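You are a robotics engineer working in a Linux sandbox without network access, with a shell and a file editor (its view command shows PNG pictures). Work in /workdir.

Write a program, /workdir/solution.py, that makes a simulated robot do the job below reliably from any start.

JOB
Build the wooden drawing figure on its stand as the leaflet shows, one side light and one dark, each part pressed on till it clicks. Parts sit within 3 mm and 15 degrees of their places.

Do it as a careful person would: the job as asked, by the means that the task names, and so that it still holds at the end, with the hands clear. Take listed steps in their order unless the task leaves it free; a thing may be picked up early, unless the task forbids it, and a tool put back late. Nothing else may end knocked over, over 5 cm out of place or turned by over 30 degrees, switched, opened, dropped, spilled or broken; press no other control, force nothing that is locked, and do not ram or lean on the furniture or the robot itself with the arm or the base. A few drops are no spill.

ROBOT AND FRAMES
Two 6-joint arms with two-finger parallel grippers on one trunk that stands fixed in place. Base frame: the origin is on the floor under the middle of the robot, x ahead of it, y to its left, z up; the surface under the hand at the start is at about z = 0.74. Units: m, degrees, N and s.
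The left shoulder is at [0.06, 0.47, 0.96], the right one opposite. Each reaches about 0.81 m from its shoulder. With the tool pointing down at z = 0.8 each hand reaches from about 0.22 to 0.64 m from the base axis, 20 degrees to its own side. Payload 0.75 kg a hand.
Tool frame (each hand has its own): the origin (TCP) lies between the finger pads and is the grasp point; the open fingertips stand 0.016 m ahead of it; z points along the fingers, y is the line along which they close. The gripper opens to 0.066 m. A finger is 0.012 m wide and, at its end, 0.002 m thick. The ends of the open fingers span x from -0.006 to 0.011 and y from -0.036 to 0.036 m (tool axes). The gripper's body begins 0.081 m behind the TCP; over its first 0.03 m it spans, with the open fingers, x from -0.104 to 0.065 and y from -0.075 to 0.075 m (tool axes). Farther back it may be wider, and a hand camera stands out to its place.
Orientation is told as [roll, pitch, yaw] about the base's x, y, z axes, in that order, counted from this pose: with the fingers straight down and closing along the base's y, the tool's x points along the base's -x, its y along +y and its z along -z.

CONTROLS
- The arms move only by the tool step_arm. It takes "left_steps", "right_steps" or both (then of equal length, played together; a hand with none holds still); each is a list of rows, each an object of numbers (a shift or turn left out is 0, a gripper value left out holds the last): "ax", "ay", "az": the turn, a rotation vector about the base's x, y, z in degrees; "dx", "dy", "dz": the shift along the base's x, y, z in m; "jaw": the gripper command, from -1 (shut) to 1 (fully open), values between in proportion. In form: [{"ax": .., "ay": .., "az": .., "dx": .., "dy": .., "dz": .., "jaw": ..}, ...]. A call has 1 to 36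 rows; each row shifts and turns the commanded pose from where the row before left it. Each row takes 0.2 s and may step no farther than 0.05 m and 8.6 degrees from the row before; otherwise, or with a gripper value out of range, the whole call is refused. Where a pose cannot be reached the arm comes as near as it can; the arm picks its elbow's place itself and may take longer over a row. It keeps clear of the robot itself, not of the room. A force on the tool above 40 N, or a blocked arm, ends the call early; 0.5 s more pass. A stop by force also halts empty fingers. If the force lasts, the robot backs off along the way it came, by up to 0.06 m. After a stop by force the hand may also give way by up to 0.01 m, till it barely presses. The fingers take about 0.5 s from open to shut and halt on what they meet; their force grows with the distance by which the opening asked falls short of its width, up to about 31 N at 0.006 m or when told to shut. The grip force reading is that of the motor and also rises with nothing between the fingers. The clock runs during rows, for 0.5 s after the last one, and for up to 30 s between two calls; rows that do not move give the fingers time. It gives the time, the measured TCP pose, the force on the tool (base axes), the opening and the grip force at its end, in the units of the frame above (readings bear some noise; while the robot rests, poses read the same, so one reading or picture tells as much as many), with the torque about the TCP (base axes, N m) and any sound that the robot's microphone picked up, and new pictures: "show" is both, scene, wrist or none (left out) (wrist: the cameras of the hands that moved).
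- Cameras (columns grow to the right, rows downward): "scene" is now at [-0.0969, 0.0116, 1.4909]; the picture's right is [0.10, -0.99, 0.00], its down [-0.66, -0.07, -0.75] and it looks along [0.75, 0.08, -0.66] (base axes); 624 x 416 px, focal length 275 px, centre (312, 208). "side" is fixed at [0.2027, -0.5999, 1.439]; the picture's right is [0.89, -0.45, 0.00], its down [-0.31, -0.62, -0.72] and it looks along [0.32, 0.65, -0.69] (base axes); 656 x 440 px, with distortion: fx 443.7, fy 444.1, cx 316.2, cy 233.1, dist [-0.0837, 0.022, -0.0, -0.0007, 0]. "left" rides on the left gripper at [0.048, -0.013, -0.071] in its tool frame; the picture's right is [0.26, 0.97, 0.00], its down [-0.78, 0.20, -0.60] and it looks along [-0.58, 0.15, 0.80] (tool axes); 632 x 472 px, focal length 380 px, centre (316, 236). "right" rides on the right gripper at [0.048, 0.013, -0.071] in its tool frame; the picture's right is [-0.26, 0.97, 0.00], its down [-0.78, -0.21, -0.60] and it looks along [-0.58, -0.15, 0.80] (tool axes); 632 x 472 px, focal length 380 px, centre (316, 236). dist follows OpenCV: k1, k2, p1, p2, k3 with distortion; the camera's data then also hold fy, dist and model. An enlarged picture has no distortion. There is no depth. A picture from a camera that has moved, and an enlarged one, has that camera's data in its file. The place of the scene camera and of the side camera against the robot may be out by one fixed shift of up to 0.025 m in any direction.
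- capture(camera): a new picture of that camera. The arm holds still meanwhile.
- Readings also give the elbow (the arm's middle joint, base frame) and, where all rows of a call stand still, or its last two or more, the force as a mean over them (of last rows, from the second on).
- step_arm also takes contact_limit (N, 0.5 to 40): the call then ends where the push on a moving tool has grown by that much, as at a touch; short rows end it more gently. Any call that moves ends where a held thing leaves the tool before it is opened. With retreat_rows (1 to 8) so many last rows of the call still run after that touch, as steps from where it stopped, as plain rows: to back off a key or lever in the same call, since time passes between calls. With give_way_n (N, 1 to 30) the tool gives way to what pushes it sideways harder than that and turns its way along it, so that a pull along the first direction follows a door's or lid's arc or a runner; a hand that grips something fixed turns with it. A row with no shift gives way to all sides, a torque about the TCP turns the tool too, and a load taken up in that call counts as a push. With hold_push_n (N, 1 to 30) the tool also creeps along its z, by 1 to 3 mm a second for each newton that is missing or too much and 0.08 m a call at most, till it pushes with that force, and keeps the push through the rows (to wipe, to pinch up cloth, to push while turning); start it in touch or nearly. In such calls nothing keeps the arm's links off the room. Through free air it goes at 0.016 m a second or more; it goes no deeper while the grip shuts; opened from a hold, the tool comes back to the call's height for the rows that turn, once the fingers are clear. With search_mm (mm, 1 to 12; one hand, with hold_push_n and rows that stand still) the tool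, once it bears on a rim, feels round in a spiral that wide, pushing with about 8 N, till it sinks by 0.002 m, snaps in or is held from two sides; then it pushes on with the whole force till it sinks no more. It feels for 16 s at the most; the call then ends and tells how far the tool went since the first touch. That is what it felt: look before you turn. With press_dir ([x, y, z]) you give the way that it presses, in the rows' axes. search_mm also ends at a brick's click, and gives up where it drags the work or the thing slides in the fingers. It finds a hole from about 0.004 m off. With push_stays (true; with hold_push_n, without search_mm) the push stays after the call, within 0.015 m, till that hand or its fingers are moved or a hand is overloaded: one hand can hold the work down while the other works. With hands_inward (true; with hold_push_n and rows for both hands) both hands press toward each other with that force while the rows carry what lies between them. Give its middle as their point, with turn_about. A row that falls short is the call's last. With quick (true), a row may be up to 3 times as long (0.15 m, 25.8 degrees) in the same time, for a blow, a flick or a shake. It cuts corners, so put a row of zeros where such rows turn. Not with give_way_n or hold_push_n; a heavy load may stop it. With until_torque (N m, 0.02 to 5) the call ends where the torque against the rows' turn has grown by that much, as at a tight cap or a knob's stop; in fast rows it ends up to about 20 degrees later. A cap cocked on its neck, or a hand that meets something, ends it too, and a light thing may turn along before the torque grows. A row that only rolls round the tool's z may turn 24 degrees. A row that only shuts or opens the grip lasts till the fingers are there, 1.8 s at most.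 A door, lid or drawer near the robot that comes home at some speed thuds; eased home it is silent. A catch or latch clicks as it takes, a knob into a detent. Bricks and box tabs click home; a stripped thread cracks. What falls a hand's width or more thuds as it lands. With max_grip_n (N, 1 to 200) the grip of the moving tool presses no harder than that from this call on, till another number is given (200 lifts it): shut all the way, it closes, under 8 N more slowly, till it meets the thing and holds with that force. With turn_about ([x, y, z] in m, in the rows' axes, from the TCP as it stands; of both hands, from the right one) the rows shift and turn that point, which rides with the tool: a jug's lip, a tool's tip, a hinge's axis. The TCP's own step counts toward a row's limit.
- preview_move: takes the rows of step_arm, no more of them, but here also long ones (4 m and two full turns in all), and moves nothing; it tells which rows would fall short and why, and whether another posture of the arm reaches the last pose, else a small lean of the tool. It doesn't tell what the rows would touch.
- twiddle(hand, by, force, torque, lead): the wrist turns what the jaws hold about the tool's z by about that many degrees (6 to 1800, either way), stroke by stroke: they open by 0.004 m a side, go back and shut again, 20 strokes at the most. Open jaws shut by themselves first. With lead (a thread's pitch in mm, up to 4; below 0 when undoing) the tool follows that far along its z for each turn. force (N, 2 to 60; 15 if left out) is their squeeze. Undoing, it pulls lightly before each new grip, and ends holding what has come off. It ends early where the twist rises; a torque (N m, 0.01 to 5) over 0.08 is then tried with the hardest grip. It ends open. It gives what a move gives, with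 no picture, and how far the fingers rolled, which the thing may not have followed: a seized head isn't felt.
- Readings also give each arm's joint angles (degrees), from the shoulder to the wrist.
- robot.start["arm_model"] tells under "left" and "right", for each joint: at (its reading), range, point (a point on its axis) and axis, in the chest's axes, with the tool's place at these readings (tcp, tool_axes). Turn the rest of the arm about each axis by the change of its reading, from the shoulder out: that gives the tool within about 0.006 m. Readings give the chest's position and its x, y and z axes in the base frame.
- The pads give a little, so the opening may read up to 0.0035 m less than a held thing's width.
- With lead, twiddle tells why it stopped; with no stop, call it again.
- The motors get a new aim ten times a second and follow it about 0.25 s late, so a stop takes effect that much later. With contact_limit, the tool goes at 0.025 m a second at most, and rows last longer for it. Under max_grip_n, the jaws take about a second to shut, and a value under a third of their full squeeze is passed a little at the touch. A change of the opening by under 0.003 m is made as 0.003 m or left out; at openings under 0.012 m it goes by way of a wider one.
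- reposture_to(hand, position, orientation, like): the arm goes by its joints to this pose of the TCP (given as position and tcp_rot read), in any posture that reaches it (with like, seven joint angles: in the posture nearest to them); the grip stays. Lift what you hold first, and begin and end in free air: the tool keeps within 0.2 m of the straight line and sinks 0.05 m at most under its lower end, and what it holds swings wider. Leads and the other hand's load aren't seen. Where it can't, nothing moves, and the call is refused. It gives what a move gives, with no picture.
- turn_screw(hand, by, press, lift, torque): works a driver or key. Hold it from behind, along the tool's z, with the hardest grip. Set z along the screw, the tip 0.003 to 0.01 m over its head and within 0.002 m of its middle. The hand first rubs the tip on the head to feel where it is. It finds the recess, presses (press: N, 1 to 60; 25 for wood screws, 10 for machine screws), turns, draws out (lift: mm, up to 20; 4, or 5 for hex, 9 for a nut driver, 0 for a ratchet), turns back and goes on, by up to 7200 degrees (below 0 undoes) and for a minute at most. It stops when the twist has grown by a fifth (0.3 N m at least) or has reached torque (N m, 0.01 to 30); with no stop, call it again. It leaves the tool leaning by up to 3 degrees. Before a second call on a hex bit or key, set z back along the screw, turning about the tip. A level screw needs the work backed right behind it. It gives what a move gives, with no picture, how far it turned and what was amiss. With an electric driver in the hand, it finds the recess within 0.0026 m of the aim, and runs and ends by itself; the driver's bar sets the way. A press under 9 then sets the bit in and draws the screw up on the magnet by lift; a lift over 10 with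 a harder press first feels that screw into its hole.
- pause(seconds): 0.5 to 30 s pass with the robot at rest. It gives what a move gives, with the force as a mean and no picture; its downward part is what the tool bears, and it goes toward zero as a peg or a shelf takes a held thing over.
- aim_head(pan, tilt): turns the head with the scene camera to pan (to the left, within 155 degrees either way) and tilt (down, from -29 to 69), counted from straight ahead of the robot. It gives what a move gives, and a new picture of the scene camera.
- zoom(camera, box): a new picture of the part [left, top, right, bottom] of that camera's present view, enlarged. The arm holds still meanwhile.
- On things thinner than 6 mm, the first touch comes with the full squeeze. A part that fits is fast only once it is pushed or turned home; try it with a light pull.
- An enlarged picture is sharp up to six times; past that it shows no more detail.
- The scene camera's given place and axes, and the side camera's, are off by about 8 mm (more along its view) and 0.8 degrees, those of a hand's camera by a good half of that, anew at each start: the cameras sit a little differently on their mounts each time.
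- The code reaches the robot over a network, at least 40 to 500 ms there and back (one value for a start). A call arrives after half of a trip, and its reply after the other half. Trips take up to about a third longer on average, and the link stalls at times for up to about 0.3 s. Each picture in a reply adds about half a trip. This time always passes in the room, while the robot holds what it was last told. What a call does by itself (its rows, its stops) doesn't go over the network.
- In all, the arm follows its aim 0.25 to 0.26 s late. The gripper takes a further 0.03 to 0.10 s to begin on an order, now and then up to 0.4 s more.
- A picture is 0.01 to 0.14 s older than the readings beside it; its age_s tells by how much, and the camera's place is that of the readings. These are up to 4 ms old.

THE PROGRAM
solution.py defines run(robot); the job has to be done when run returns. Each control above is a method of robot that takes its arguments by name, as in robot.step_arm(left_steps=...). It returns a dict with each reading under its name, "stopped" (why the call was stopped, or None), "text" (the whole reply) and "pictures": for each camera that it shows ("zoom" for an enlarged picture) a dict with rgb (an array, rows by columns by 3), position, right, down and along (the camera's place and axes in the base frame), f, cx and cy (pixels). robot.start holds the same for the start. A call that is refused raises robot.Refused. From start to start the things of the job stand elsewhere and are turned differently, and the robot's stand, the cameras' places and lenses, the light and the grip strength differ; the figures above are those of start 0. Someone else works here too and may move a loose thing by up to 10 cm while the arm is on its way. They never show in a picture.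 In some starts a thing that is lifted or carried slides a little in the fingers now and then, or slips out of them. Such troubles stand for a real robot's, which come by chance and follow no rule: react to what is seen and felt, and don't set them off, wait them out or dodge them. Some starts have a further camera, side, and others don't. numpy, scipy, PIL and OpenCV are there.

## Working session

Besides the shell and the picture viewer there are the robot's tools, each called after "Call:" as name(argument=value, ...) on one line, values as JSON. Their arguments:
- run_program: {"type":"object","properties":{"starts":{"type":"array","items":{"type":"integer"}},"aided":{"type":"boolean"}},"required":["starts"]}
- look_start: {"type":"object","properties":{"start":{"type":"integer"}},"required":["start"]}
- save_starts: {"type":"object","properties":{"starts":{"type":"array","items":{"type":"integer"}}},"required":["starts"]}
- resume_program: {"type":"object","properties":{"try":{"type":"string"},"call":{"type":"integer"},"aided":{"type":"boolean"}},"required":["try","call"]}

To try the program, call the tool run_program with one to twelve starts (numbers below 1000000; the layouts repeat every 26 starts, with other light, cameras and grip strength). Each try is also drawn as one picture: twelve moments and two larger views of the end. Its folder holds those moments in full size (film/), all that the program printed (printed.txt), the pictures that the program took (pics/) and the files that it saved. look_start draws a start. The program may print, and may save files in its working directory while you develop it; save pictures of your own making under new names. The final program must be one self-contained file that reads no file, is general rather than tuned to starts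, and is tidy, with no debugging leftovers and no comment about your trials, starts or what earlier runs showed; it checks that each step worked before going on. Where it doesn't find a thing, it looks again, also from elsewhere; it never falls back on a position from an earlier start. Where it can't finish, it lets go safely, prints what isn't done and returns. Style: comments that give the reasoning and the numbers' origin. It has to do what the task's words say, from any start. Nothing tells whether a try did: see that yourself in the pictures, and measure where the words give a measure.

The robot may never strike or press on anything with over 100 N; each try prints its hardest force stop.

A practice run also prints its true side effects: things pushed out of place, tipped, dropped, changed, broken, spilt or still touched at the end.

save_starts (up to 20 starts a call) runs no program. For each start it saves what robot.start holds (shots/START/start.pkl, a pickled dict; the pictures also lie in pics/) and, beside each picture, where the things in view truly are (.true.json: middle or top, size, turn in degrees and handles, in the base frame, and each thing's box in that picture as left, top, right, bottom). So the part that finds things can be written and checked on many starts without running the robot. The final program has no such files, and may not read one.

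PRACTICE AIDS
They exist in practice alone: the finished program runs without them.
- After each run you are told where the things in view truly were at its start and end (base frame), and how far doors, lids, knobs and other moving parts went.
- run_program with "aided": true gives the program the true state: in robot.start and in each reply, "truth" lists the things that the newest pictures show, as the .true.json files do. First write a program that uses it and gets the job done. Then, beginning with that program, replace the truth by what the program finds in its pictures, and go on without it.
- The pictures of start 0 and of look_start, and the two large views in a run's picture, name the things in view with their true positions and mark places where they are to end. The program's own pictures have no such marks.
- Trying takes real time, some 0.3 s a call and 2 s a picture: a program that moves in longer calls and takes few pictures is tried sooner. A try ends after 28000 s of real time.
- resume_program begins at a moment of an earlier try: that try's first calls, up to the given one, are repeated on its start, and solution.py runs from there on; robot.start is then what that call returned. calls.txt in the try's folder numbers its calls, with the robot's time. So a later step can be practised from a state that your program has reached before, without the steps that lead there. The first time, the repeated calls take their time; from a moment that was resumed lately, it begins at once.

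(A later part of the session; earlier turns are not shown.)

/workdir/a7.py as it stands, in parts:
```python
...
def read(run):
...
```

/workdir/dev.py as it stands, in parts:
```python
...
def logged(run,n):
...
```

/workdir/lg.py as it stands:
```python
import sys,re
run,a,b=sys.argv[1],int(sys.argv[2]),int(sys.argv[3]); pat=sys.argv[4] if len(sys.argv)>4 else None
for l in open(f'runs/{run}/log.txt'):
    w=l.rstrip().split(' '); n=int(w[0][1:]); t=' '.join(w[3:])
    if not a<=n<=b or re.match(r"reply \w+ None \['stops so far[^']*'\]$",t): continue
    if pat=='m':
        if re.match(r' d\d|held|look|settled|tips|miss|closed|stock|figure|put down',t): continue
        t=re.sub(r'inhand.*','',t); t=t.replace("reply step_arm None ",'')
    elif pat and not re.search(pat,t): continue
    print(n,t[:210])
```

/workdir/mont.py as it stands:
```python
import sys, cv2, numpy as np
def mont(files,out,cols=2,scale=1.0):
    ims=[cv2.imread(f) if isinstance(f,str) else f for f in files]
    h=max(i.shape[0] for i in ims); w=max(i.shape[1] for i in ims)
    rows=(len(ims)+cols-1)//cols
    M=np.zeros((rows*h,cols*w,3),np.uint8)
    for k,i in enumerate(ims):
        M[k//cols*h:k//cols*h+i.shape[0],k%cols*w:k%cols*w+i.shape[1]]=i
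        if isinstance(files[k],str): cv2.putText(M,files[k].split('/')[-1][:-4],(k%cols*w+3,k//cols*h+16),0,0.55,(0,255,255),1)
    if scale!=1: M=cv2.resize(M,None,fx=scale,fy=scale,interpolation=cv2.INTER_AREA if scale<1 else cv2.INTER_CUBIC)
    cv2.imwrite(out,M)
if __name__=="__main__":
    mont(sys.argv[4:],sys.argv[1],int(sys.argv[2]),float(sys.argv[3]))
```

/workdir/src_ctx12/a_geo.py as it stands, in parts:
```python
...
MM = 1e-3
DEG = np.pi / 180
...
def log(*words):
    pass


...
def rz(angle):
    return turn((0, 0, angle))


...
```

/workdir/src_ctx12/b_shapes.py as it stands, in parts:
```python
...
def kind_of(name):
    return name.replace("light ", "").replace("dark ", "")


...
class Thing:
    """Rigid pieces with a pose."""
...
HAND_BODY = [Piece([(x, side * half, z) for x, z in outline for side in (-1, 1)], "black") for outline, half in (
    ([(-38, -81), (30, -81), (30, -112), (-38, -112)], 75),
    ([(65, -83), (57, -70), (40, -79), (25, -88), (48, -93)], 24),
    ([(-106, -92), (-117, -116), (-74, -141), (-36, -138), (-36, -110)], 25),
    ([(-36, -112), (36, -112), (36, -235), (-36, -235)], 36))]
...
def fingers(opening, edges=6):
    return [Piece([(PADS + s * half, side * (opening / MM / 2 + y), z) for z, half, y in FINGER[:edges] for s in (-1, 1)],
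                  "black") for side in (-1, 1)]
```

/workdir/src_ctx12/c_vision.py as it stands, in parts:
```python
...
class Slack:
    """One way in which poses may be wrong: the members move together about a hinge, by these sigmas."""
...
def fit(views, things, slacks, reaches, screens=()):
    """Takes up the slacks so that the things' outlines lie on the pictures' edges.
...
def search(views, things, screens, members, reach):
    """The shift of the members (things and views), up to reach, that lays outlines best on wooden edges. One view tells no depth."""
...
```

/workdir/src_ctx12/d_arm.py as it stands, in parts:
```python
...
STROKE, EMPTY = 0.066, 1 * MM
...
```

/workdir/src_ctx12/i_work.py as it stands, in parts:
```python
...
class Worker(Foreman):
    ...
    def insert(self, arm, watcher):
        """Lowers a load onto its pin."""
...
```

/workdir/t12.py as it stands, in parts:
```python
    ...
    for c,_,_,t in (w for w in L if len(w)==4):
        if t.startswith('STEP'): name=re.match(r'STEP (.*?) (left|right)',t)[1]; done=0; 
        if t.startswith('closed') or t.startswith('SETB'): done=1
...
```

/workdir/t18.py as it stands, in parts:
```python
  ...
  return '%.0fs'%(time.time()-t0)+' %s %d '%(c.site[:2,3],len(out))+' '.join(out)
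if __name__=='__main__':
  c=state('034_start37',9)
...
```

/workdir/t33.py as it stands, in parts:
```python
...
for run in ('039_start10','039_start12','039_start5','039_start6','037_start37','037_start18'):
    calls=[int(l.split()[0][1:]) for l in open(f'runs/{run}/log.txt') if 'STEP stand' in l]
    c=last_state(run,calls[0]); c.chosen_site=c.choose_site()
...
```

```bash
cd /workdir && cat src/e_survey.py; ls runs/040_start15 | grep -v '^d[0-9]\|state' ; ls runs | tail -20
```

```text
# ---------------------------------------------------------------------------
# Finding things on the table
# ---------------------------------------------------------------------------

# The part of the table that is searched (x and y ranges): all that the arms can reach.
AREA = np.array([[0.20, 0.80], [-0.56, 0.56]])
# How far a part's axis tilts from the upright when it lies; this follows from its taper.
LYING = {"shin": 87, "thigh": 86, "upper arm": 93, "forearm": 92, "hand": 98, "hips": 100, "chest": 86, "head": 78}
ROUND = ("shin", "thigh", "upper arm", "forearm", "head")
# Parts in plain view reach a merit of 1.6 to 1.8, look-alikes up to 1.4.
CONVINCING = 1.5
LIMBS = ("shin", "thigh", "upper arm", "forearm", "hand")


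def grounded(name, way):
    """A part's pose when it is turned this way, with its middle over the origin and its lowest point level with it."""
    thing = Thing(name, None)
    way = way @ shift(*-thing.middle)
    return shift(0, 0, -apply(way, thing.points)[:, 2].min()) @ way


def rests(name):
    """The ways in which a part can rest. Upright is the last."""
    kind = kind_of(name)
    ways = [rx(LYING[kind] * DEG)] if kind in LYING else [ry(np.pi / 2), ry(-np.pi / 2)] if kind == "foot" else []
    if kind == "chest":
        ways.append(ways[0] @ rz(np.pi))
    return [grounded(name, way) for way in ways + [np.eye(4)]]


RESTS = {name: rests(name) for name in SHAPES}


@functools.cache
def symmetries(name):
    """The turns that leave a part looking the same."""
    kind = kind_of(name)
    step = 10 if kind in ROUND else 180 if kind in ("hips", "hand") else 360
    return np.array([rz(a * DEG) for a in range(0, 360, step)])


def lean(thing):
    """The turn (a rotation vector) that would lay a thing as it rests on a flat floor."""
    ups = (np.array(RESTS[thing.name])[:, None] @ symmetries(thing.name))[..., 2, :3].reshape(-1, 3)
    return swing(thing.T[:3, :3] @ ups[(ups @ thing.T[2, :3]).argmax()], UP)


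def facets(thing):
    """The poses near its own in which a thing may rest. An oval doesn't lie flat, but rolled by 8.2 degrees either way."""
    flat = turn(lean(thing), thing.centre) @ thing.T
    return [flat @ rz(roll * DEG) for roll in ((-8.2, 8.2) if kind_of(thing.name) in OVAL and flat[2, 2] < 0.8 else (0,))]


class Board(Thing):
    """The board that the kit lies on. Its frame is at the middle of its top."""

    def __init__(self, T):
        across, along, thick = np.divide(BOARD, (2, 2, 1))
        super().__init__("board", T, [box((-across, across), (-along, along), (-thick, 0), "board")])
        self.things = {}

    def inside(self, points):
        """How far points lie within its edges."""
        return (np.multiply(BOARD[:2], MM / 2) - np.abs(apply(inv(self.T), points)[..., :2])).min(-1)

    def floor(self, points):
        """The height of what lies under points. The step is spread over 8 mm, as places are no surer."""
        return TABLE + (FLOOR - TABLE) * ramp(self.inside(points), -1 * MM, 7 * MM)

    def raised(self, points):
        """How much the stand's base adds to the floor under points."""
        if "stand" not in self.things:
            return 0
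        height, radius = np.multiply(PROFILES["stand"][-1], MM)
        return height * (np.linalg.norm((points - self.things["stand"].T[:3, 3])[..., :2], axis=-1) < radius)

    def tipped(self, thing):
        """A flat thing's pose; and, if it lies across the edge, the pose that it has when tipped onto the table."""
        inside = self.inside(apply(thing.T, thing.points))
        if inside.min() > -10 * MM or inside.max() < -4 * MM:
            return [thing.T]
        inward = unit(self.inside(thing.centre + np.eye(3) * MM) - self.inside(thing.centre))
        slope = np.arcsin(min(BOARD[2] * MM / (-inside.min() - 3 * MM), 0.45))
        return [thing.T, turn(np.cross(inward, UP) * slope, thing.centre) @ thing.T]

    def bear(self, thing, eye):
        """Slides a thing along the line of sight till it rests on table, board or stand.

        A picture hardly tells its distance, nor a small part's lean of a few degrees.
        """
        slight = (2.5 if thing.name == "stand" else 6) * DEG
        thing.T = next((T for T in facets(thing) if gap(T, thing.T)[1] < slight), thing.T)
        way, base = unit(thing.centre - eye), self.raised(thing.centre) * (thing.name != "stand")
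        for _ in range(3):
            points = apply(thing.T, thing.points)
            high = (points[:, 2] - self.floor(points)).min() - base
            thing.T = shift(*(way / -way[2] if way[2] < -0.4 else -UP) * high * 0.9) @ thing.T


def lying_slack(thing, shifts=4.0, turns=10.0):
    """A loose thing may be off in the table's plane; it may also lean on a pin or the board's edge."""
    return Slack([thing], shift(*thing.centre), (shifts, shifts, 0.4), (turns / 2, turns / 2, turns))


def tell_facet(view, thing, screens):
    """Lays an oval on the facet that fits its outline better. Fitted freely, it tends to stay halfway."""
    guesses = [Thing(thing.name, T) for T in facets(thing)]
    for guess in guesses:
        fit([view], [guess], [Slack([guess], shift(*guess.centre), (2, 2, 1), (0.5, 0.5, 4))], (2, 1.5, 1, 1), screens)
    best = max(guesses, key=lambda guess: guess.score + 0.03 * (gap(guess.T, thing.T)[1] < 5 * DEG))
    if best.score > thing.score - 0.05:
        thing.T, thing.score = best.T, best.score


def tell_shoulders(view, chest, screens):
    """Turns the chest round if its dark shoulder is the paler one; its outline is the same either way.

    Like spots on both shoulders are compared: light wood is paler by 0.4 to 1 (log). A shadow may
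    mislead one view, so views add up.
    """
    ways = unit(unit(view.T[:3, 3] - chest.centre) + RANDOM.uniform(-0.7, 0.7, (200, 3)))
    points = (apply(chest.T, np.multiply([(-SHOULDERS, 0, 52), (SHOULDERS, 0, 52)], MM))[:, None] + 11.5 * MM * ways).reshape(-1, 3)
    pixels = view.project(points)[0]
    clear = view.holds(pixels, 2) & (sample(view.wood, pixels[None])[0] > 0.5)
    for hull in [Hull(view, thing, piece) for thing in [chest, *screens] for piece in thing.pieces]:
        if hull.shows:
            clear &= ~((hull.outside(pixels) < 0) & hull.hides(points))
    light, dark = np.log(sample(view.rgb, pixels.reshape(2, -1, 2))[..., 1] + 8)
    pairs = clear.reshape(2, -1).all(0)
    if pairs.sum() > 15:
        chest.contrast += np.median((light - dark)[pairs])
        log("shoulders", pairs.sum(), np.median((light - dark)[pairs]), chest.contrast)
    if chest.contrast < 0:
        chest.T, chest.contrast = chest.T @ rz(np.pi), -chest.contrast


def neutral(rgb):
    """The colour that grey would have among these pixels, at the brightness of table and board.

    Against green, the table's red and blue are -0.12 and -0.15 (log), the board's -0.02 and 0.07.
    """
    tints = np.log((rgb + 8) / (rgb[:, 1:2] + 8))
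    cast = tints - np.where(tints[:, 2:] > -0.04, (-0.02, 0, 0.07), (-0.12, 0, -0.15))
    plain = np.abs(cast).max(1) < 0.11
    if plain.sum() < 500:
        return np.median(rgb[:, 1])
    return np.median(rgb[plain, 1]) * np.exp(np.median(cast[plain], 0))


class TopView:
    """Pictures from one standpoint, laid onto the table's plane at 1 mm a pixel (rows: x, columns: y)."""

    def __init__(self, views, screens=()):
        self.views, self.screens, self.eye = views, screens, views[0].T[:3, 3]
        xs, ys = (np.arange(low, high, MM) for low, high in AREA)
        self.grid = np.stack([*np.meshgrid(xs, ys, indexing="ij"), np.full((len(xs), len(ys)), FLOOR)], -1)
        self.rgb = np.zeros(self.grid.shape, np.float32)
        self.wood = np.zeros(self.grid.shape[:2], np.float32)
        self.seen = np.zeros(self.grid.shape[:2], bool)
        for view in views:
            pixels, depth = view.project(self.grid)
            hidden = painted([view.project(apply(screen.T, piece.points))[0] for screen in screens for piece in screen.pieces],
                             view.wood.shape)
            free = sample(cv2.dilate(hidden, np.ones((7, 7))), pixels) == 0
            # Rays flatter than 22 degrees smear what stands on the table over what lies behind it.
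            shown = free & view.holds(pixels, 1) & (depth > 0.02) & (unit(self.eye - self.grid)[..., 2] > np.sin(22 * DEG))
            if not shown.any():
                continue
            rgb, wood = sample(view.rgb, pixels)[shown], sample(view.wood, pixels)[shown]
            self.rgb[shown] = rgb / neutral(rgb)
            self.wood[shown] = wood
            self.seen |= shown
        pale = ramp(self.rgb[..., 0], 0.9, 1.15)
        self.light, self.dark = self.wood * (0.5 + 0.5 * pale), self.wood * (1 - 0.9 * pale)

    def cells(self, points):
        """Where points show in the top view (column, row)."""
        drop = np.maximum(self.eye[2] - points[..., 2:], 0.01)
        flat = self.eye[:2] + (points[..., :2] - self.eye[:2]) * (self.eye[2] - FLOOR) / drop
        return np.clip((flat - AREA[:, 0]) / MM, -5000, 5000)[..., ::-1].astype(np.float32)

    def cover(self, thing, stuffs=("light", "dark", "black")):
        """The mask of what a thing covers."""
        return painted([self.cells(apply(thing.T, piece.points)) for piece in thing.pieces if piece.stuff in stuffs],
                       self.wood.shape)

    def shade(self, name):
        """The map of a part's wood. The other wood counts a little: light parts have shaded rims."""
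        return self.wood if name in ("stand", "chest") else self.dark if "dark" in name else self.light

    def likeness(self, thing):
        """How much more of its wood lies within a thing's outline than in a ring around it."""
        clouds = [self.cells(apply(thing.T, piece.points)) for piece in thing.pieces if piece.stuff != "metal"]
        corner, size = window(np.vstack(clouds), 6)
        weights = stamp(painted([cloud - corner for cloud in clouds], size[::-1]), 9)
        return (cut(self.shade(thing.name), corner, size) * weights).sum()

    def find_board(self):
        r, g, b = np.moveaxis(np.log(self.rgb + 0.05), -1, 0)
        blue = cv2.morphologyEx(((b > g - 0.03) & (b > r + 0.02) & self.seen).astype(np.uint8), cv2.MORPH_OPEN, np.ones((9, 9)))
        blue = cv2.resize(blue.astype(np.float32), None, fx=0.25, fy=0.25, interpolation=cv2.INTER_AREA) - 0.4
        found = []
        for yaw in np.arange(-30, 31, 2) * DEG:
            corners = apply(rz(yaw), np.multiply([(-1, -1, 0), (-1, 1, 0), (1, 1, 0), (1, -1, 0)], BOARD) / 8)[:, 1::-1]
            mask = np.zeros((201, 201), np.float32)
            cv2.fillConvexPoly(mask, np.round(corners + 100).astype(np.int32), 1)
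            _, best, _, (column, row) = cv2.minMaxLoc(cv2.matchTemplate(np.pad(blue, 100), mask, cv2.TM_CCORR))
            found.append((best / mask.sum(), yaw, self.grid[4 * row + 2, 4 * column + 2]))
        best, yaw, middle = max(found, key=lambda entry: entry[0])
        return Board(shift(*middle) @ rz(yaw)) if best > 0.2 else None

    def clutter(self, board, things):
        """Points on what is neither table, board nor part. White beyond the board is the standing leaflet."""
        r, g, b = np.moveaxis(np.log(self.rgb + 0.05), -1, 0)
        other = self.seen & ((g < r + 0.03) | (g > 0.4)) & (board.inside(self.grid) < -0.01)
        local = apply(inv(board.T), self.grid)
        for thing in things:
            other &= cv2.dilate(self.cover(thing), np.ones((13, 13))) == 0
        white = other & (g > 0.3) & (np.abs(r - b) < 0.3) & (local[..., 0] > 0.15) & (np.abs(local[..., 1]) < 0.42)
        points = []
        for mask, grow, heights in ((other, 35, (0.015, 0.035)), (white, 11, np.arange(0, 0.28, 0.015))):
            mask = cv2.morphologyEx(cv2.morphologyEx(mask.astype(np.uint8), cv2.MORPH_CLOSE, np.ones((5, 5))),
                                    cv2.MORPH_OPEN, np.ones((grow, grow)))[::12, ::12]
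            if grow == 11:
                mask = mask & (np.cumsum(mask, 0) == 1)
            # The leaflet leans back by about a quarter of its height.
            points += [self.grid[::12, ::12][mask > 0] + (0.25 * height * (grow == 11), 0, height) for height in heights]
        return np.vstack(points)

    def guesses(self, name, board, blob):
        """The best poses of a part within a blob (left, top, width, height, area), by masks at 2 mm a pixel."""
        middle = self.grid[blob[1] + blob[3] // 2, blob[0] + blob[2] // 2].copy()
        middle[2] = board.floor(middle)
        solid = [piece.points for piece in SHAPES[name] if piece.stuff in ("light", "dark")]
        found = []
        for way in RESTS[name]:
            yaws = np.arange(0, 360, 360 if upright_round(name, way) else 12) * DEG
            clouds = [self.cells(apply(way, points) @ axis_turns(2, -yaws) + middle) / 2 for points in solid]
            corner, size = window(np.concatenate(clouds, 1).reshape(-1, 2), 3)
            room = np.maximum(blob[2:4] // 2 - size // 3, 8) + size
            start = (blob[:2] + blob[2:4] // 2) // 2 - room // 2
            shade = cv2.resize(cut(self.shade(name), 2 * start, 2 * room), tuple(room), interpolation=cv2.INTER_AREA)
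            tried = []
            for k, yaw in enumerate(yaws):
                mask = painted([cloud[k] - corner for cloud in clouds], size[::-1])
                if 4 * mask.sum() > 2.2 * blob[4]:
                    continue
                _, best, _, at = cv2.minMaxLoc(cv2.matchTemplate(shade, stamp(mask, 5), cv2.TM_CCORR))
                tried.append((best, yaw, middle + np.r_[(start + at - corner)[::-1] * 2 * MM, 0]))
            # A part looks much alike from several sides: keep the best pose of each quarter turn.
            while tried:
                best, yaw, at = max(tried, key=lambda entry: entry[0])
                found.append((best, name, at, shift(*at) @ rz(yaw) @ way))
                tried = [entry for entry in tried if np.cos(entry[1] - yaw) < 0.3]
        return [entry for entry in found if entry[0] > 0.3]

    def turn_stand(self, stand):
        """Turns the stand so that its prints lie on the palest and the darkest patch."""
        spots = np.array([(x, y, 18) for x in (-LEGS, LEGS) for y in range(-28, 10, 4)]) * MM

        def contrast(T):
            cream, dark = sample(self.rgb, self.cells(apply(T, spots))[None]).reshape(2, -1, 3)
            return cream[:, 2].mean() - dark[:, 0].mean()
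        stand.T = max((stand.T @ rz(yaw * DEG) for yaw in range(0, 360, 5)), key=contrast)

    def judge(self, thing, board, known, reaches):
        """Fits a guess and gives its merit: up to 1 for its edges, up to 1 for its mask, less for leaning."""
        views = [view for view in self.views if view.holds(view.project(thing.centre)[0], -60)]
        near = [other for other in known if np.linalg.norm(other.centre - thing.centre) < 0.12]
        fit(views, [thing], [lying_slack(thing)], reaches, [*near, board, *self.screens])
        board.bear(thing, self.eye)
        thing.merit = thing.score + self.likeness(thing) - min(0.25 * np.linalg.norm(lean(thing)), 0.12)
        return thing.merit

    def second_guess(self, thing, board, known):
        """Tries a thing that fits poorly in all its rests and turns about its spot, then in poses near the best."""
        at = np.r_[thing.centre[:2], board.floor(thing.centre)]
        # Propped against something, an oval may stand on its edge.
        ways = RESTS[thing.name] + [grounded(thing.name, way @ rz(np.pi / 2)) for way in RESTS[thing.name][:-1] if kind_of(thing.name) in OVAL]
        poses = [T for way in ways for yaw in range(0, 360, 30) for T in board.tipped(Thing(thing.name, shift(*at) @ rz(yaw * DEG) @ way))]
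        for _ in range(3):
            guesses = [Thing(thing.name, T) for T in poses]
            guesses.sort(key=lambda guess: -self.judge(guess, board, known, (4, 2.5, 2)))
            thing = max([thing, *guesses[:4]], key=lambda guess: self.judge(guess, board, known, (2, 1.5, 1)))
            if thing.merit > CONVINCING:
                break
            poses = [shift(x * MM, y * MM) @ turn(np.multiply(turns, DEG), thing.centre) @ thing.T @ rz(roll * DEG)
                     for x, y, roll, *turns in RANDOM.normal(0, (4, 3, 25, 12, 12, 15), (24, 6))]
        return thing

    def find(self, names, board, known=(), decoys=()):
        """Finds these things among the wooden blobs, apart from the things known. Decoys are finds that proved wrong."""
        taken = np.zeros(self.wood.shape, np.uint8)
        for thing in known:
            taken |= self.cover(thing)
        free = ((self.wood > 0.5) & (cv2.dilate(taken, np.ones((3, 3))) == 0)).astype(np.uint8)
        _, labels, blobs, _ = cv2.connectedComponentsWithStats(cv2.morphologyEx(free, cv2.MORPH_OPEN, np.ones((5, 5))))
        guesses = []
        for label, blob in enumerate(blobs):
            if label == 0 or blob[4] < 110 or blob[2:4].max() > 330:
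                continue
            mine = labels == label
            pale = (self.light[mine] > self.dark[mine]).sum()
            for name in names:
                if (blob[4] - pale if "dark" in name else pale) > 80:
                    guesses += self.guesses(name, board, blob)
        # Only guesses that come near the best one for their spot are worth fitting, and few of them finely.
        rough = []
        merits, spots = np.array([g[0] for g in guesses]), np.array([g[2] for g in guesses])
        for best, name, at, T in guesses:
            if best > 0.78 * merits[np.linalg.norm(spots - at, axis=1) < 0.012].max():
                for thing in [Thing(name, way) for way in board.tipped(Thing(name, T))]:
                    if name == "stand":
                        self.turn_stand(thing)
                    if self.judge(thing, board, known, (3.5, 2)) > 0.6:
                        rough.append(thing)
        merits, spots = np.array([t.merit for t in rough]), np.array([t.centre for t in rough])
        fine = [thing for thing, at in zip(rough, spots)
                if thing.merit > merits[np.linalg.norm(spots - at, axis=1) < 0.012].max() - 0.35
                and self.judge(thing, board, known, (2, 1.5, 1)) > 1.0]
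        chosen = {}
        for thing in sorted(fine, key=lambda thing: -thing.merit):
            mask = self.cover(thing)
            if thing.name in chosen or (mask & taken).sum() > 0.3 * mask.sum():
                continue
            if thing.merit < CONVINCING and thing.name != "stand":
                thing = self.second_guess(thing, board, [*known, *chosen.values()])
            if thing.merit > CONVINCING or not is_decoy(thing, decoys):
                chosen[thing.name] = thing
                taken |= self.cover(thing)
        return chosen


def find_on_base(view, name, board, known, decoys):
    """The likeliest pose of a part that has fallen onto the stand's base, or None.

    Wood on wood leaves only edges to go by; those of the things known don't count.
    """
    explained = KDTree(Outline(view, known).pixels)

    def news(guess, reaches):
        fit([view], [guess], [lying_slack(guess)], reaches, known)
        board.bear(guess, view.T[:3, 3])
        line = Outline(view, [guess], known)
        if len(line.places) < 20 or is_decoy(guess, decoys):
            return -np.inf
        miss, sure = line.find(1 * MM)
        fresh = explained.query(line.pixels)[0] > 1.5 * MM * line.scale
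        return (np.minimum(2 * sure, 1) * (np.abs(miss) < 0.7 * MM) - 0.4) @ fresh / np.sqrt(len(fresh))

    spots = np.array([(x, y, 18) for x in range(-45, 46, 9) for y in range(-45, 46, 9) if np.hypot(x, y) < 50]) * MM
    guesses = [Thing(name, board.things["stand"].T @ shift(*spot) @ rz(yaw * DEG) @ way)
               for spot in spots for way in RESTS[name] for yaw in range(0, 360, 360 if upright_round(name, way) else 24)]
    guesses.sort(key=lambda guess: -news(guess, (4, 2.5)))
    best = max(guesses[:60], key=lambda guess: news(guess, (3, 2, 1.5, 1)))
    log("on base", view, [best], known, best.centre / MM, news(best, (1,)))
    return best if news(best, (1,)) > 0.3 else None


def upright_round(name, way):
    return way[2, 2] > 0.9 and kind_of(name) in ROUND + ("stand",)


def is_decoy(thing, decoys):
    return any(decoy.name == thing.name and np.linalg.norm(thing.centre - decoy.centre) < 0.02 for decoy in decoys)


def painted(clouds, shape):
    """The mask of the convex hulls of these clouds of pixels."""
    mask = np.zeros(shape, np.uint8)
    for cloud in clouds:
        cv2.fillConvexPoly(mask, np.round(cv2.convexHull(cloud.astype(np.float32)) * 8).astype(np.int32), 1, shift=3)
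    return mask


def window(cloud, margin):
    corner = np.floor(cloud.min(0)).astype(int) - margin
    return corner, np.ceil(cloud.max(0)).astype(int) + margin + 1 - corner


def stamp(mask, width):
    """Weights that give the mean within a mask less the mean in a ring around it."""
    ring = cv2.dilate(mask, np.ones((width, width))) - mask
    return mask * np.float32(1 / max(mask.sum(), 1)) - ring * np.float32(1 / max(ring.sum(), 1))


def level(views, board):
    """Corrects the scene camera's height and tilt by the board's known size."""
    # The camera may be off by a fixed 25 mm and a further 8 mm and 0.8 degrees.
    slacks = [Slack(views, shift(*views[0].T[:3, 3]), (0.01, 0.01, 16), (0.8, 0.8, 0.001)),
              Slack([board], board.T, (30, 30, 0.01), (0.001, 0.001, 5))]
    fit(views, [board], slacks, (20, 15, 10, 6, 4, 3, 2))


calls.txt
film
film.png
log.txt
pics
printed.txt
raw.txt
solution.py
036_start13
036_start3
036_start37
036_start54
037_start17
037_start18
037_start37
037_start8
038_start17
038_start18
038_start37
038_start8
039_start10
039_start12
039_start5
039_start6
040_start11
040_start14
040_start15
040_start19
```

```bash
cd /workdir && export OMP_NUM_THREADS=1 && cat > t34.py <<'E'
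exec(open('dev.py').read())
import re
def sights(run,kinds):
    L=open(f'runs/{run}/log.txt').read().split('\n'); name=None; out=[]; op=12
    for i,l in enumerate(L):
        if ' STEP ' in l: name=re.search(r'STEP (.*?) (left|right) ',l).group(1)
        if ' held ' in l: op=float(l.split()[-2])
        if ' sight ' in l and kind_of(name) in kinds:
            ns=[]; j=i-1
            while re.match(r'c\d+ \d+s \d+p  d\d+',L[j]): ns.insert(0,int(L[j].split()[3][1:])); j-=1
            out.append((name,ns,op,l[l.index('sight'):l.index('off')]))
    return out
def scene_of(run,ns,op):
    vs=[logged(run,n) for n in ns]; _,things,screens=vs[0]
    things=[Thing(n,T) for n,T in things]
    sc=[Thing('hand',screens[0][1],fingers(round(op*MM,3))),Thing('body',screens[1][1],HAND_BODY)]+[Thing('hand',T,fingers(STROKE)) for n,T in screens[2:]]
    return [v[0] for v in vs],things,sc
if __name__=='__main__':
  for run in sys.argv[1:]:
    print(run)
    for name,ns,op,txt in sights(run,['hand']):
        views,things,sc=scene_of(run,ns,op); part=things[-1]; row=[]
        for roll in range(-35,36,5):
            g=Thing(name,part.T@rz(roll*DEG))
            fit(views,[g],[Slack([g],g.T,1,(3,3,.01))],(2,1.5,1,.7),sc+things[:-1]); row.append(g.score)
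        print(name,ns[0],txt,' '.join('%2d'%(100*x) for x in row),'best',-35+5*np.argmax(row))
E
python3 t34.py 040_start14 040_start15 040_start19 040_start11
```

```text
040_start14
light hand 388 sight [13.2 -38.7 32.5] [-2.2 1.6 -5.2]  37 48 54 63 75 78 84 80 72 64 47 48 36 38 36 best -5
light hand 392 sight [-1.2 -1.6 13.3] [-0.2 -0.7 -1.4]  43 43 46 49 54 64 79 79 71 60 55 50 47 45 32 best 0
light hand 396 sight [-0.1 -0.2 1.3] [-0.6 1.8 -2.7]  40 38 39 42 50 62 78 83 69 59 54 48 41 40 30 best 0
dark hand 408 sight [-8.3 -39.5 34.6] [-0.5 -0.0 2.0]  39 42 46 51 62 73 84 94 91 83 73 72 71 67 55 best 0
dark hand 412 sight [1.0 -0.8 15.1] [-0.1 -0.6 -1.0]  39 44 46 52 60 71 83 95 83 76 68 61 54 51 45 best 0
dark hand 416 sight [-0.3 -0.2 1.4] [-0.3 -2.4 -0.9]  37 39 44 51 61 69 79 90 78 70 65 55 52 48 47 best 0
040_start15
light hand 427 sight [8.5 -36.5 36.5] [-1.0 -0.1 -7.2]  48 56 62 67 74 79 84 85 75 63 49 46 42 41 39 best 0
light hand 431 sight [1.2 -2.2 14.6] [-0.8 -1.3 0.5]  36 34 40 46 50 55 64 74 72 56 51 48 47 45 44 best 0
light hand 435 sight [-0.3 0.3 11.7] [-0.5 -1.3 1.3]  32 34 49 56 61 63 68 72 66 57 52 51 48 44 43 best 0
light hand 439 sight [0.1 0.2 1.4] [-1.0 0.6 0.2]  23 24 43 49 54 56 73 75 68 52 49 44 39 36 26 best 0
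dark hand 450 sight [-11.2 -38.7 39.4] [-0.1 -1.1 -1.8]  39 45 56 67 70 58 59 58 56 53 49 37 33 30 29 best -15
dark hand 454 sight [-0.3 -2.7 11.4] [-1.3 1.3 -0.5]  45 47 52 61 69 62 64 63 60 57 51 44 37 31 28 best -15
dark hand 458 sight [-0.9 -0.7 11.6] [-1.8 1.0 -1.2]  37 45 50 58 70 61 63 64 61 56 51 43 37 32 26 best -15
dark hand 462 sight [-0.0 -1.4 1.1] [-2.5 1.2 -2.6]  38 47 50 60 76 66 65 67 63 58 52 46 40 37 37 best -15
040_start19
light hand 377 sight [1.3 -33.6 38.5] [0.3 1.4 -7.8]  38 42 54 68 77 85 85 80 72 57 53 50 41 38 36 best -10
light hand 381 sight [-0.7 -2.3 15.7] [-2.0 -1.5 -1.0]  44 43 45 40 55 60 75 83 77 64 49 49 47 44 42 best 0
light hand 385 sight [-1.3 -0.6 14.1] [-0.7 0.1 -1.5]  43 40 35 42 46 55 71 80 75 56 47 42 39 37 36 best 0
light hand 389 sight [0.6 -0.0 1.3] [-1.3 1.4 -1.3]  32 30 40 44 47 53 65 75 63 44 43 40 32 32 29 best 0
dark hand 400 sight [8.5 -36.7 46.2] [-1.0 1.0 -0.5]  36 36 49 52 57 61 75 88 74 59 53 48 45 44 42 best 0
dark hand 404 sight [3.7 0.4 14.7] [0.0 -0.1 -0.8]  42 43 49 54 56 63 76 92 75 58 50 45 43 42 40 best 0
dark hand 408 sight [0.8 -0.3 11.4] [0.1 -0.2 -0.9]  41 40 43 53 55 61 75 91 74 59 52 46 47 43 41 best 0
dark hand 412 sight [0.1 0.1 1.3] [-0.6 -1.5 -0.9]  35 31 34 51 43 59 74 89 72 58 49 43 44 41 36 best 0
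040_start11
light hand 378 sight [-7.7 -40.6 22.5] [-0.7 -0.2 9.0]  34 41 43 48 57 67 76 89 85 73 59 48 45 37 34 best 0
light hand 382 sight [-0.2 -1.5 13.8] [0.3 1.0 2.1]  37 37 39 46 56 63 76 88 78 65 55 48 42 38 38 best 0
light hand 386 sight [0.1 0.1 1.0] [-0.3 2.0 2.3]  30 34 40 46 56 65 79 92 81 66 52 46 41 37 32 best 0
dark hand 397 sight [8.9 -42.6 15.1] [-5.2 -1.5 0.8]  38 41 48 56 63 72 85 91 79 66 59 54 52 37 43 best 0
dark hand 401 sight [0.3 -0.4 15.0] [-0.8 -0.6 -1.6]  37 39 44 52 60 71 85 94 82 68 59 53 47 41 39 best 0
dark hand 405 sight [0.1 0.2 1.1] [-1.2 -2.0 -1.8]  31 32 41 49 60 70 83 92 80 67 58 48 40 37 32 best 0
```

```bash
cd /workdir && for r in 040_start14 040_start15 040_start19 040_start11 039_start5 039_start6 039_start10 039_start12; do echo $r; grep -E "BUILT (chest|hips|.* foot)" runs/$r/log.txt | cut -d' ' -f1,4-; done; grep -n "STEP chest" runs/040_start19/log.txt
```

```text
040_start14
c158 BUILT light foot 0 [0.0 0.0 -0.2]
c247 BUILT dark foot 0 [0.0 -0.0 -1.5]
c494 BUILT hips 0 [0.0 -0.0 -1.2]
c596 BUILT chest 0 [-0.0 -0.0 1.1]
040_start15
c232 BUILT light foot 0 [-0.0 -0.0 0.6]
c425 BUILT dark foot 0 [-0.0 0.0 -3.2]
c669 BUILT hips 0 [-0.0 0.0 -1.6]
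c738 BUILT chest 0 [-0.0 0.0 0.6]
040_start19
c129 BUILT light foot 0 [-0.0 -0.0 0.5]
c249 BUILT dark foot 0 [0.0 0.0 0.4]
c501 BUILT hips 0 [0.0 0.0 -0.2]
c599 BUILT chest 0 [0.0 -0.0 -0.1]
040_start11
c252 BUILT light foot 0 [-0.0 0.0 0.3]
c362 BUILT dark foot 0 [0.0 -0.0 1.1]
c599 BUILT hips 0 [0.0 0.0 0.3]
c663 BUILT chest 0 [0.0 -0.0 0.5]
039_start5
c205 BUILT light foot 0 [-0.0 -0.0 -0.3]
c251 BUILT dark foot 0 [0.0 -0.0 -0.3]
c477 BUILT hips 0 [0.0 0.0 -0.5]
c546 BUILT chest 0 [0.0 -0.0 0.4]
039_start6
c200 BUILT light foot 0 [0.0 -0.0 -0.9]
c293 BUILT dark foot 0 [-0.0 0.0 2.4]
c529 BUILT hips 0 [-0.0 0.0 -0.5]
c643 BUILT chest 0 [-0.0 -0.0 1.1]
039_start10
c241 BUILT light foot 0 [-0.0 -0.0 0.4]
c311 BUILT dark foot 0 [0.0 0.0 0.2]
c539 BUILT hips 0 [-0.0 0.0 -1.4]
c626 BUILT chest 0 [0.0 0.0 -0.1]
039_start12
c260 BUILT light foot 0 [0.0 -0.0 0.2]
c329 BUILT dark foot 0 [0.0 0.0 1.3]
c562 BUILT hips 0 [0.0 -0.0 -0.1]
c682 BUILT chest 0 [-0.0 0.0 0.4]
405:c501 1548s 254p STEP chest right 18.19 False False [0.0 0.0] False [-2.6 4.6 -8.5] [4.2 -7.3 -5.3]
419:c526 1615s 260p STEP chest right 8.05 False False [0.0 0.0] False [0.0 -8.3 -5.6] [0.0 5.6 -8.3]
433:c548 1667s 262p STEP chest right 2.32 True False [0.0 0.0] True [0.6 6.9 -7.2] [0.5 7.2 6.9]
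```

```bash
cd /workdir && python3 lg.py 040_start19 548 830 'sight|BUILT|push|eased|heard|figure' | cut -c1-190 | sed -e 's/st:0.*None/../' | head -70; python3 lg.py 040_start19 1000 1100 'figure|check' | sed -e 's/st:0.*None/../'
```

```text
561 figure d222 .. 0.69 [469.6 30.4 751.7] [0.1 -0.2 -93.2]
568 sight [25.9 3.1 65.2] [-0.6 2.4 1.3] off [6.5 -3.5 7.2] [1.5 2.5 1.1] site [470.1 31.0 751.8] [0.1 -0.2 -93.8]
579 sight [1.1 -0.9 11.6] [-0.6 -1.0 0.4] off [6.8 -3.9 6.4] [1.9 2.5 1.2] site [469.8 30.8 751.8] [0.1 -0.2 -94.3]
587 sight [-0.1 -0.1 11.0] [-0.5 -0.7 0.5] off [6.7 -4.0 6.3] [2.1 2.5 1.2] site [469.6 30.6 751.8] [0.1 -0.2 -94.2]
592 sight [0.4 -0.3 1.4] [-1.4 -0.5 -0.1] off [6.6 -4.2 6.1] [1.3 2.5 1.0] site [469.4 30.6 751.8] [0.1 -0.2 -94.2]
594 reply step_arm None ['heard: snap']
594 push 3 [0.1 0.4 0.5] [-12.0 -12.0 3.1] 29.70
595 eased [-0.5 1.7 0.9] [-3.3 -1.8 2.5]
599 BUILT chest 0 [0.0 -0.0 -0.1]
613 figure d245 .. 0.70 [469.8 30.4 751.7] [0.1 -0.2 -94.4]
621 sight [-33.9 -6.4 40.9] [-1.5 -0.5 -0.1] off [0.7 -4.1 -2.6] [2.6 0.2 3.4] site [469.5 30.5 751.8] [0.0 -0.2 -94.6]
629 sight [0.0 -1.2 14.8] [-0.1 0.1 0.4] off [0.5 -4.9 -1.8] [2.6 1.1 3.8] site [469.8 30.5 751.8] [-0.0 -0.1 -94.7]
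634 sight [0.1 0.2 1.8] [-0.9 0.7 0.3] off [0.8 -4.7 -2.0] [2.5 0.7 3.8] site [469.8 30.5 751.8] [-0.0 -0.1 -94.7]
636 push 3 [0.6 0.4 1.6] [-6.0 4.6 5.3] 27.90
637 reply step_arm None ['heard: snap']
637 push 6 [1.4 0.9 0.8] [-7.9 6.1 9.7] 27.90
638 eased [1.5 1.0 1.0] [-0.2 1.7 3.8]
642 BUILT head 0 [-0.0 -0.0 -0.0]
659 figure d264 .. 0.68 [469.5 30.2 751.8] [-0.0 -0.1 -94.0]
666 sight [-36.6 -2.4 43.7] [-0.4 -0.5 1.3] off [0.7 -2.5 -3.8] [1.7 0.5 3.3] site [468.2 30.7 751.8] [-0.1 -0.1 -94.9]
673 sight [0.3 -2.0 14.1] [-2.2 0.5 -0.4] off [0.3 -2.9 -3.6] [1.7 0.7 3.7] site [468.4 30.6 751.8] [-0.1 -0.0 -94.9]
680 sight [-0.8 -0.5 12.1] [0.0 0.3 0.3] off [0.4 -2.6 -4.5] [1.4 -0.9 3.9] site [468.8 30.5 751.8] [-0.1 -0.0 -94.9]
685 sight [0.6 0.1 1.1] [-1.3 0.5 -0.4] off [1.4 -2.8 -3.7] [2.3 -0.5 4.4] site [468.8 30.4 751.8] [-0.1 0.0 -95.2]
687 push 3 [1.1 0.2 0.7] [-9.2 6.0 4.1] 14.70
688 reply step_arm None ['heard: snap']
688 push 6 [0.6 0.1 0.1] [-8.4 4.8 7.3] 14.70
689 eased [0.4 -0.3 0.1] [-2.8 1.0 0.4]
693 BUILT light upper arm 0 [0.0 -0.0 0.0]
709 figure d287 .. 0.71 [469.6 30.3 751.7] [-0.1 0.0 -94.6]
717 sight [40.6 -2.0 34.9] [-0.1 0.1 -2.2] off [12.3 -8.1 9.1] [3.8 -1.9 1.0] site [470.3 30.4 751.8] [-0.2 0.1 -94.4]
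724 sight [0.5 1.9 14.1] [-0.8 -0.1 0.5] off [14.4 -8.2 8.5] [3.5 -1.6 1.3] site [470.0 30.4 751.8] [-0.2 0.1 -94.5]
729 sight [-0.0 -0.4 10.6] [-1.4 -0.7 0.4] off [14.8 -8.3 8.3] [3.4 -1.8 1.4] site [469.9 30.4 751.8] [-0.3 0.2 -94.6]
732 push 3 [-0.2 0.4 0.8] [-3.0 -2.1 6.9] 15.60
735 sight [-0.2 -0.0 0.7] [-2.4 -0.9 0.4] off [14.9 -8.3 7.9] [3.3 -2.7 1.3] site [470.0 30.4 751.8] [-0.3 0.2 -94.4]
737 push 3 [0.1 0.2 0.2] [-3.5 -3.1 5.4] 15.60
738 reply step_arm None ['heard: snap']
738 push 6 [0.0 0.6 -0.6] [-3.8 -4.2 10.0] 15.60
739 eased [0.2 0.5 -0.6] [-1.6 0.0 2.1]
743 BUILT dark upper arm 0 [0.0 -0.0 0.0]
757 figure d310 .. 0.72 [469.8 30.4 751.6] [-0.3 0.2 -93.8]
765 sight [-42.2 5.0 55.3] [-0.6 -0.4 -0.6] off [4.9 -1.8 -5.5] [3.1 0.1 2.7] site [468.7 30.3 751.8] [-0.3 0.2 -94.5]
771 sight [-0.8 -2.9 15.6] [0.6 0.9 -0.3] off [2.8 -2.4 -4.8] [3.0 -0.6 3.9] site [468.5 30.3 751.8] [-0.4 0.2 -94.6]
779 sight [-0.5 -0.8 11.6] [0.6 1.4 -0.6] off [3.1 -2.8 -5.2] [3.4 -0.9 4.2] site [468.2 30.4 751.9] [-0.4 0.2 -94.6]
784 sight [-0.0 0.2 1.3] [-0.4 1.4 -0.8] off [2.3 -2.7 -4.7] [3.4 -0.7 4.6] site [468.2 30.2 751.9] [-0.4 0.3 -94.6]
786 push 3 [0.5 0.1 1.2] [-3.6 3.2 5.1] 11.10
787 reply step_arm None ['heard: snap']
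787 push 6 [0.7 0.7 0.3] [-3.1 2.8 9.7] 11.10
788 eased [0.3 0.5 0.4] [-3.7 2.9 1.3]
792 BUILT light forearm 0 [0.0 -0.0 -0.0]
807 figure d333 .. 0.77 [468.5 30.6 751.9] [-0.4 0.3 -94.7]
815 sight [38.9 -0.3 46.7] [0.8 -1.1 1.0] off [7.2 -7.2 9.0] [3.0 -1.4 1.4] site [468.9 30.4 751.9] [-0.4 0.2 -94.6]
823 sight [0.8 2.6 12.7] [-0.7 -0.2 -0.0] off [10.0 -7.4 7.8] [3.0 -1.3 1.9] site [468.2 30.4 751.9] [-0.4 0.2 -94.8]
830 sight [0.1 -1.1 14.2] [-0.8 -0.0 0.5] off [9.7 -7.6 7.6] [2.9 -1.3 1.9] site [468.1 30.4 752.0] [-0.5 0.3 -94.8]
1008 figure d415 .. 0.73 [471.1 29.3 752.2] [-0.5 0.2 -92
1008 check d416 st:0.72 lifo:0.26 dafo:0.59 lish:0.45 dash:0.81 lith:0.75 dath:0.86 hi:0.73 ch:0.83 he:0.74 liupar:0.80 daupar:0.85 lifa:0.71 dafa:0.87 liha:0.75 daha:0.86
```

```bash
cd /workdir && for r in 040_start14 040_start15 040_start19 040_start11; do echo $r; python3 - <<E
import re
last=None;out=[]
for l in open('runs/$r/log.txt'):
    if ' sight ' in l: last=l.strip().split()[-1][:-1]
    if 'BUILT' in l: out.append(''.join(w[:2] for w in re.search(r'BUILT (\D*)',l).group(1).split())+last)
print(*out)
E
done; python3 lg.py 040_start19 455 501 'sight|BUILT|push|eased|heard|figure|dip|down' | cut -c1-190 | sed -e 's/st:0.*None/../'
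```

```text
040_start14
lifo-90.1 dafo-90.3 lish-90.2 dash-90.5 lith-90.6 dath-90.6 hi-92.7 ch-93.0 he-93.3 liupar-93.5 daupar-92.5 lifo-92.0 dafo-92.1 liha-91.4 daha-91.9
040_start15
lifo-90.5 dafo-90.1 lish-90.3 dash-90.1 lith-90.2 dath-90.0 hi-91.0 ch-88.9 he-89.5 liupar-87.7 daupar-88.2 lifo-88.7 dafo-88.5 liha-87.2 daha-87.5
040_start19
lifo-90.7 dafo-90.0 lish-90.3 dash-90.2 lith-90.5 dath-90.3 hi-94.4 ch-94.2 he-94.7 liupar-95.2 daupar-94.4 lifo-94.6 dafo-94.3 liha-91.8 daha-92.8
040_start11
lifo-90.0 dafo-90.3 lish-90.1 dash-90.4 lith-90.2 dath-90.2 hi-88.3 ch-87.7 he-87.7 liupar-88.0 daupar-87.3 lifo-87.1 dafo-87.5 liha-87.7 daha-87.9
456 BUILT dark thigh 0 [-0.0 0.0 -0.0]
470 figure d185 .. 0.69 [469.6 30.4 751.6] [0.1 -0.2 -90.7]
477 sight [6.3 -35.7 22.6] [-2.8 -2.8 -3.6] off [12.4 -13.5 -7.0] [-3.8 -2.1 -0.4] site [470.0 31.8 751.7] [0.1 -0.2 -91.0]
482 sight [1.4 2.3 19.0] [-0.8 -0.7 2.2] off [13.3 -15.4 -6.8] [-2.5 -1.8 -0.3] site [469.4 31.5 751.7] [0.1 -0.2 -92.8]
487 sight [0.1 0.1 12.4] [-0.1 -0.8 -0.2] off [13.1 -15.8 -6.9] [-3.2 -1.9 -0.5] site [469.4 31.1 751.7] [0.1 -0.2 -93.7]
488 dip [0.1 -0.6 5.2] [-5.1 -15.3 5.9]
489 down [-0.3 -0.2 1.9] [-5.8 -16.3 4.9]
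492 sight [-0.0 -0.2 2.0] [-0.8 -1.9 0.0] off [12.6 -16.1 -7.1] [-3.1 -1.8 -0.5] site [469.4 30.8 751.7] [0.1 -0.2 -94.4]
494 push 3 [-0.2 -0.9 0.8] [-3.2 -10.5 7.3] 59.10
495 reply step_arm None ['heard: snap']
495 push 6 [-0.2 -0.7 -0.0] [-3.7 -11.2 10.1] 59.10
496 eased [-0.0 -0.7 -0.1] [3.5 2.6 1.3]
501 BUILT hips 0 [0.0 0.0 -0.2]
```

```bash
cd /workdir && python3 lg.py 040_start19 470 493 ' d[0-9]' | cut -c1-150 && python3 mont.py v/a.png 3 0.8 runs/040_start19/d{189,190,191,197,198,199}.jpg
```

```text
470 figure d185 st:0.70 lifo:0.34 dafo:0.47 lish:0.57 dash:0.80 lith:0.66 dath:0.81 None 0.69 [469.6 30.4 751.6] [0.1 -0.2 -90.7]
472 look right d186 liupar:0.68 st:0.77 lifo:0.51 dafo:0.36 lish:0.48 dash:0.70 lith:0.65 dath:0.75 bo:0.83 [13.9 -14.1 -6.9] [-3.2 -2.4 -0.6]
474 look left d187 st:0.61 lifo:0.48 dafa:0.83 daupar:0.74 dafo:0.72 lish:0.51 dash:0.85 lith:0.80 dath:0.77 [-3.0 -3.2 0.5] [0.1 0.9 3.3]
475 held d188 hi:0.68 [-0.1 -0.0 0.0] [0.1 0.1 -0.1] 59.40 1
477  d189 st:0.77 lifo:0.60 dafo:0.43 lish:0.57 dash:0.71 lith:0.80 dath:0.83 hi:0.70
477  d190 st:0.77 lifo:0.60 dafo:0.43 lish:0.57 dash:0.71 lith:0.80 dath:0.83 hi:0.70
477  d191 st:0.77 lifo:0.60 dafo:0.43 lish:0.57 dash:0.71 lith:0.80 dath:0.83 hi:0.70
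480 held d192 hi:0.72 [-0.0 -0.0 0.0] [-0.3 -0.4 0.2] 59.40 1
482  d193 st:0.83 lish:0.51 dash:0.81 lith:0.80 dath:0.83 hi:0.71
482  d194 st:0.83 lish:0.51 dash:0.81 lith:0.80 dath:0.83 hi:0.71
482  d195 st:0.83 lish:0.51 dash:0.81 lith:0.80 dath:0.83 hi:0.71
485 held d196 hi:0.65 [-0.0 -0.0 0.0] [-0.2 0.1 0.1] 59.40 1
487  d197 st:0.80 lifo:0.09 dafo:0.48 lish:0.46 dash:0.76 lith:0.83 dath:0.81 hi:0.71
487  d198 st:0.80 lifo:0.09 dafo:0.48 lish:0.46 dash:0.76 lith:0.83 dath:0.81 hi:0.71
487  d199 st:0.80 lifo:0.09 dafo:0.48 lish:0.46 dash:0.76 lith:0.83 dath:0.81 hi:0.71
490 held d200 hi:0.68 [-0.0 -0.0 -0.0] [-0.1 -0.2 -0.0] 59.40 1
492  d201 st:0.75 lifo:0.08 dafo:0.45 lish:0.41 dash:0.75 lith:0.83 dath:0.78 hi:0.71
492  d202 st:0.75 lifo:0.08 dafo:0.45 lish:0.41 dash:0.75 lith:0.83 dath:0.78 hi:0.71
492  d203 st:0.75 lifo:0.08 dafo:0.45 lish:0.41 dash:0.75 lith:0.83 dath:0.78 hi:0.71
```

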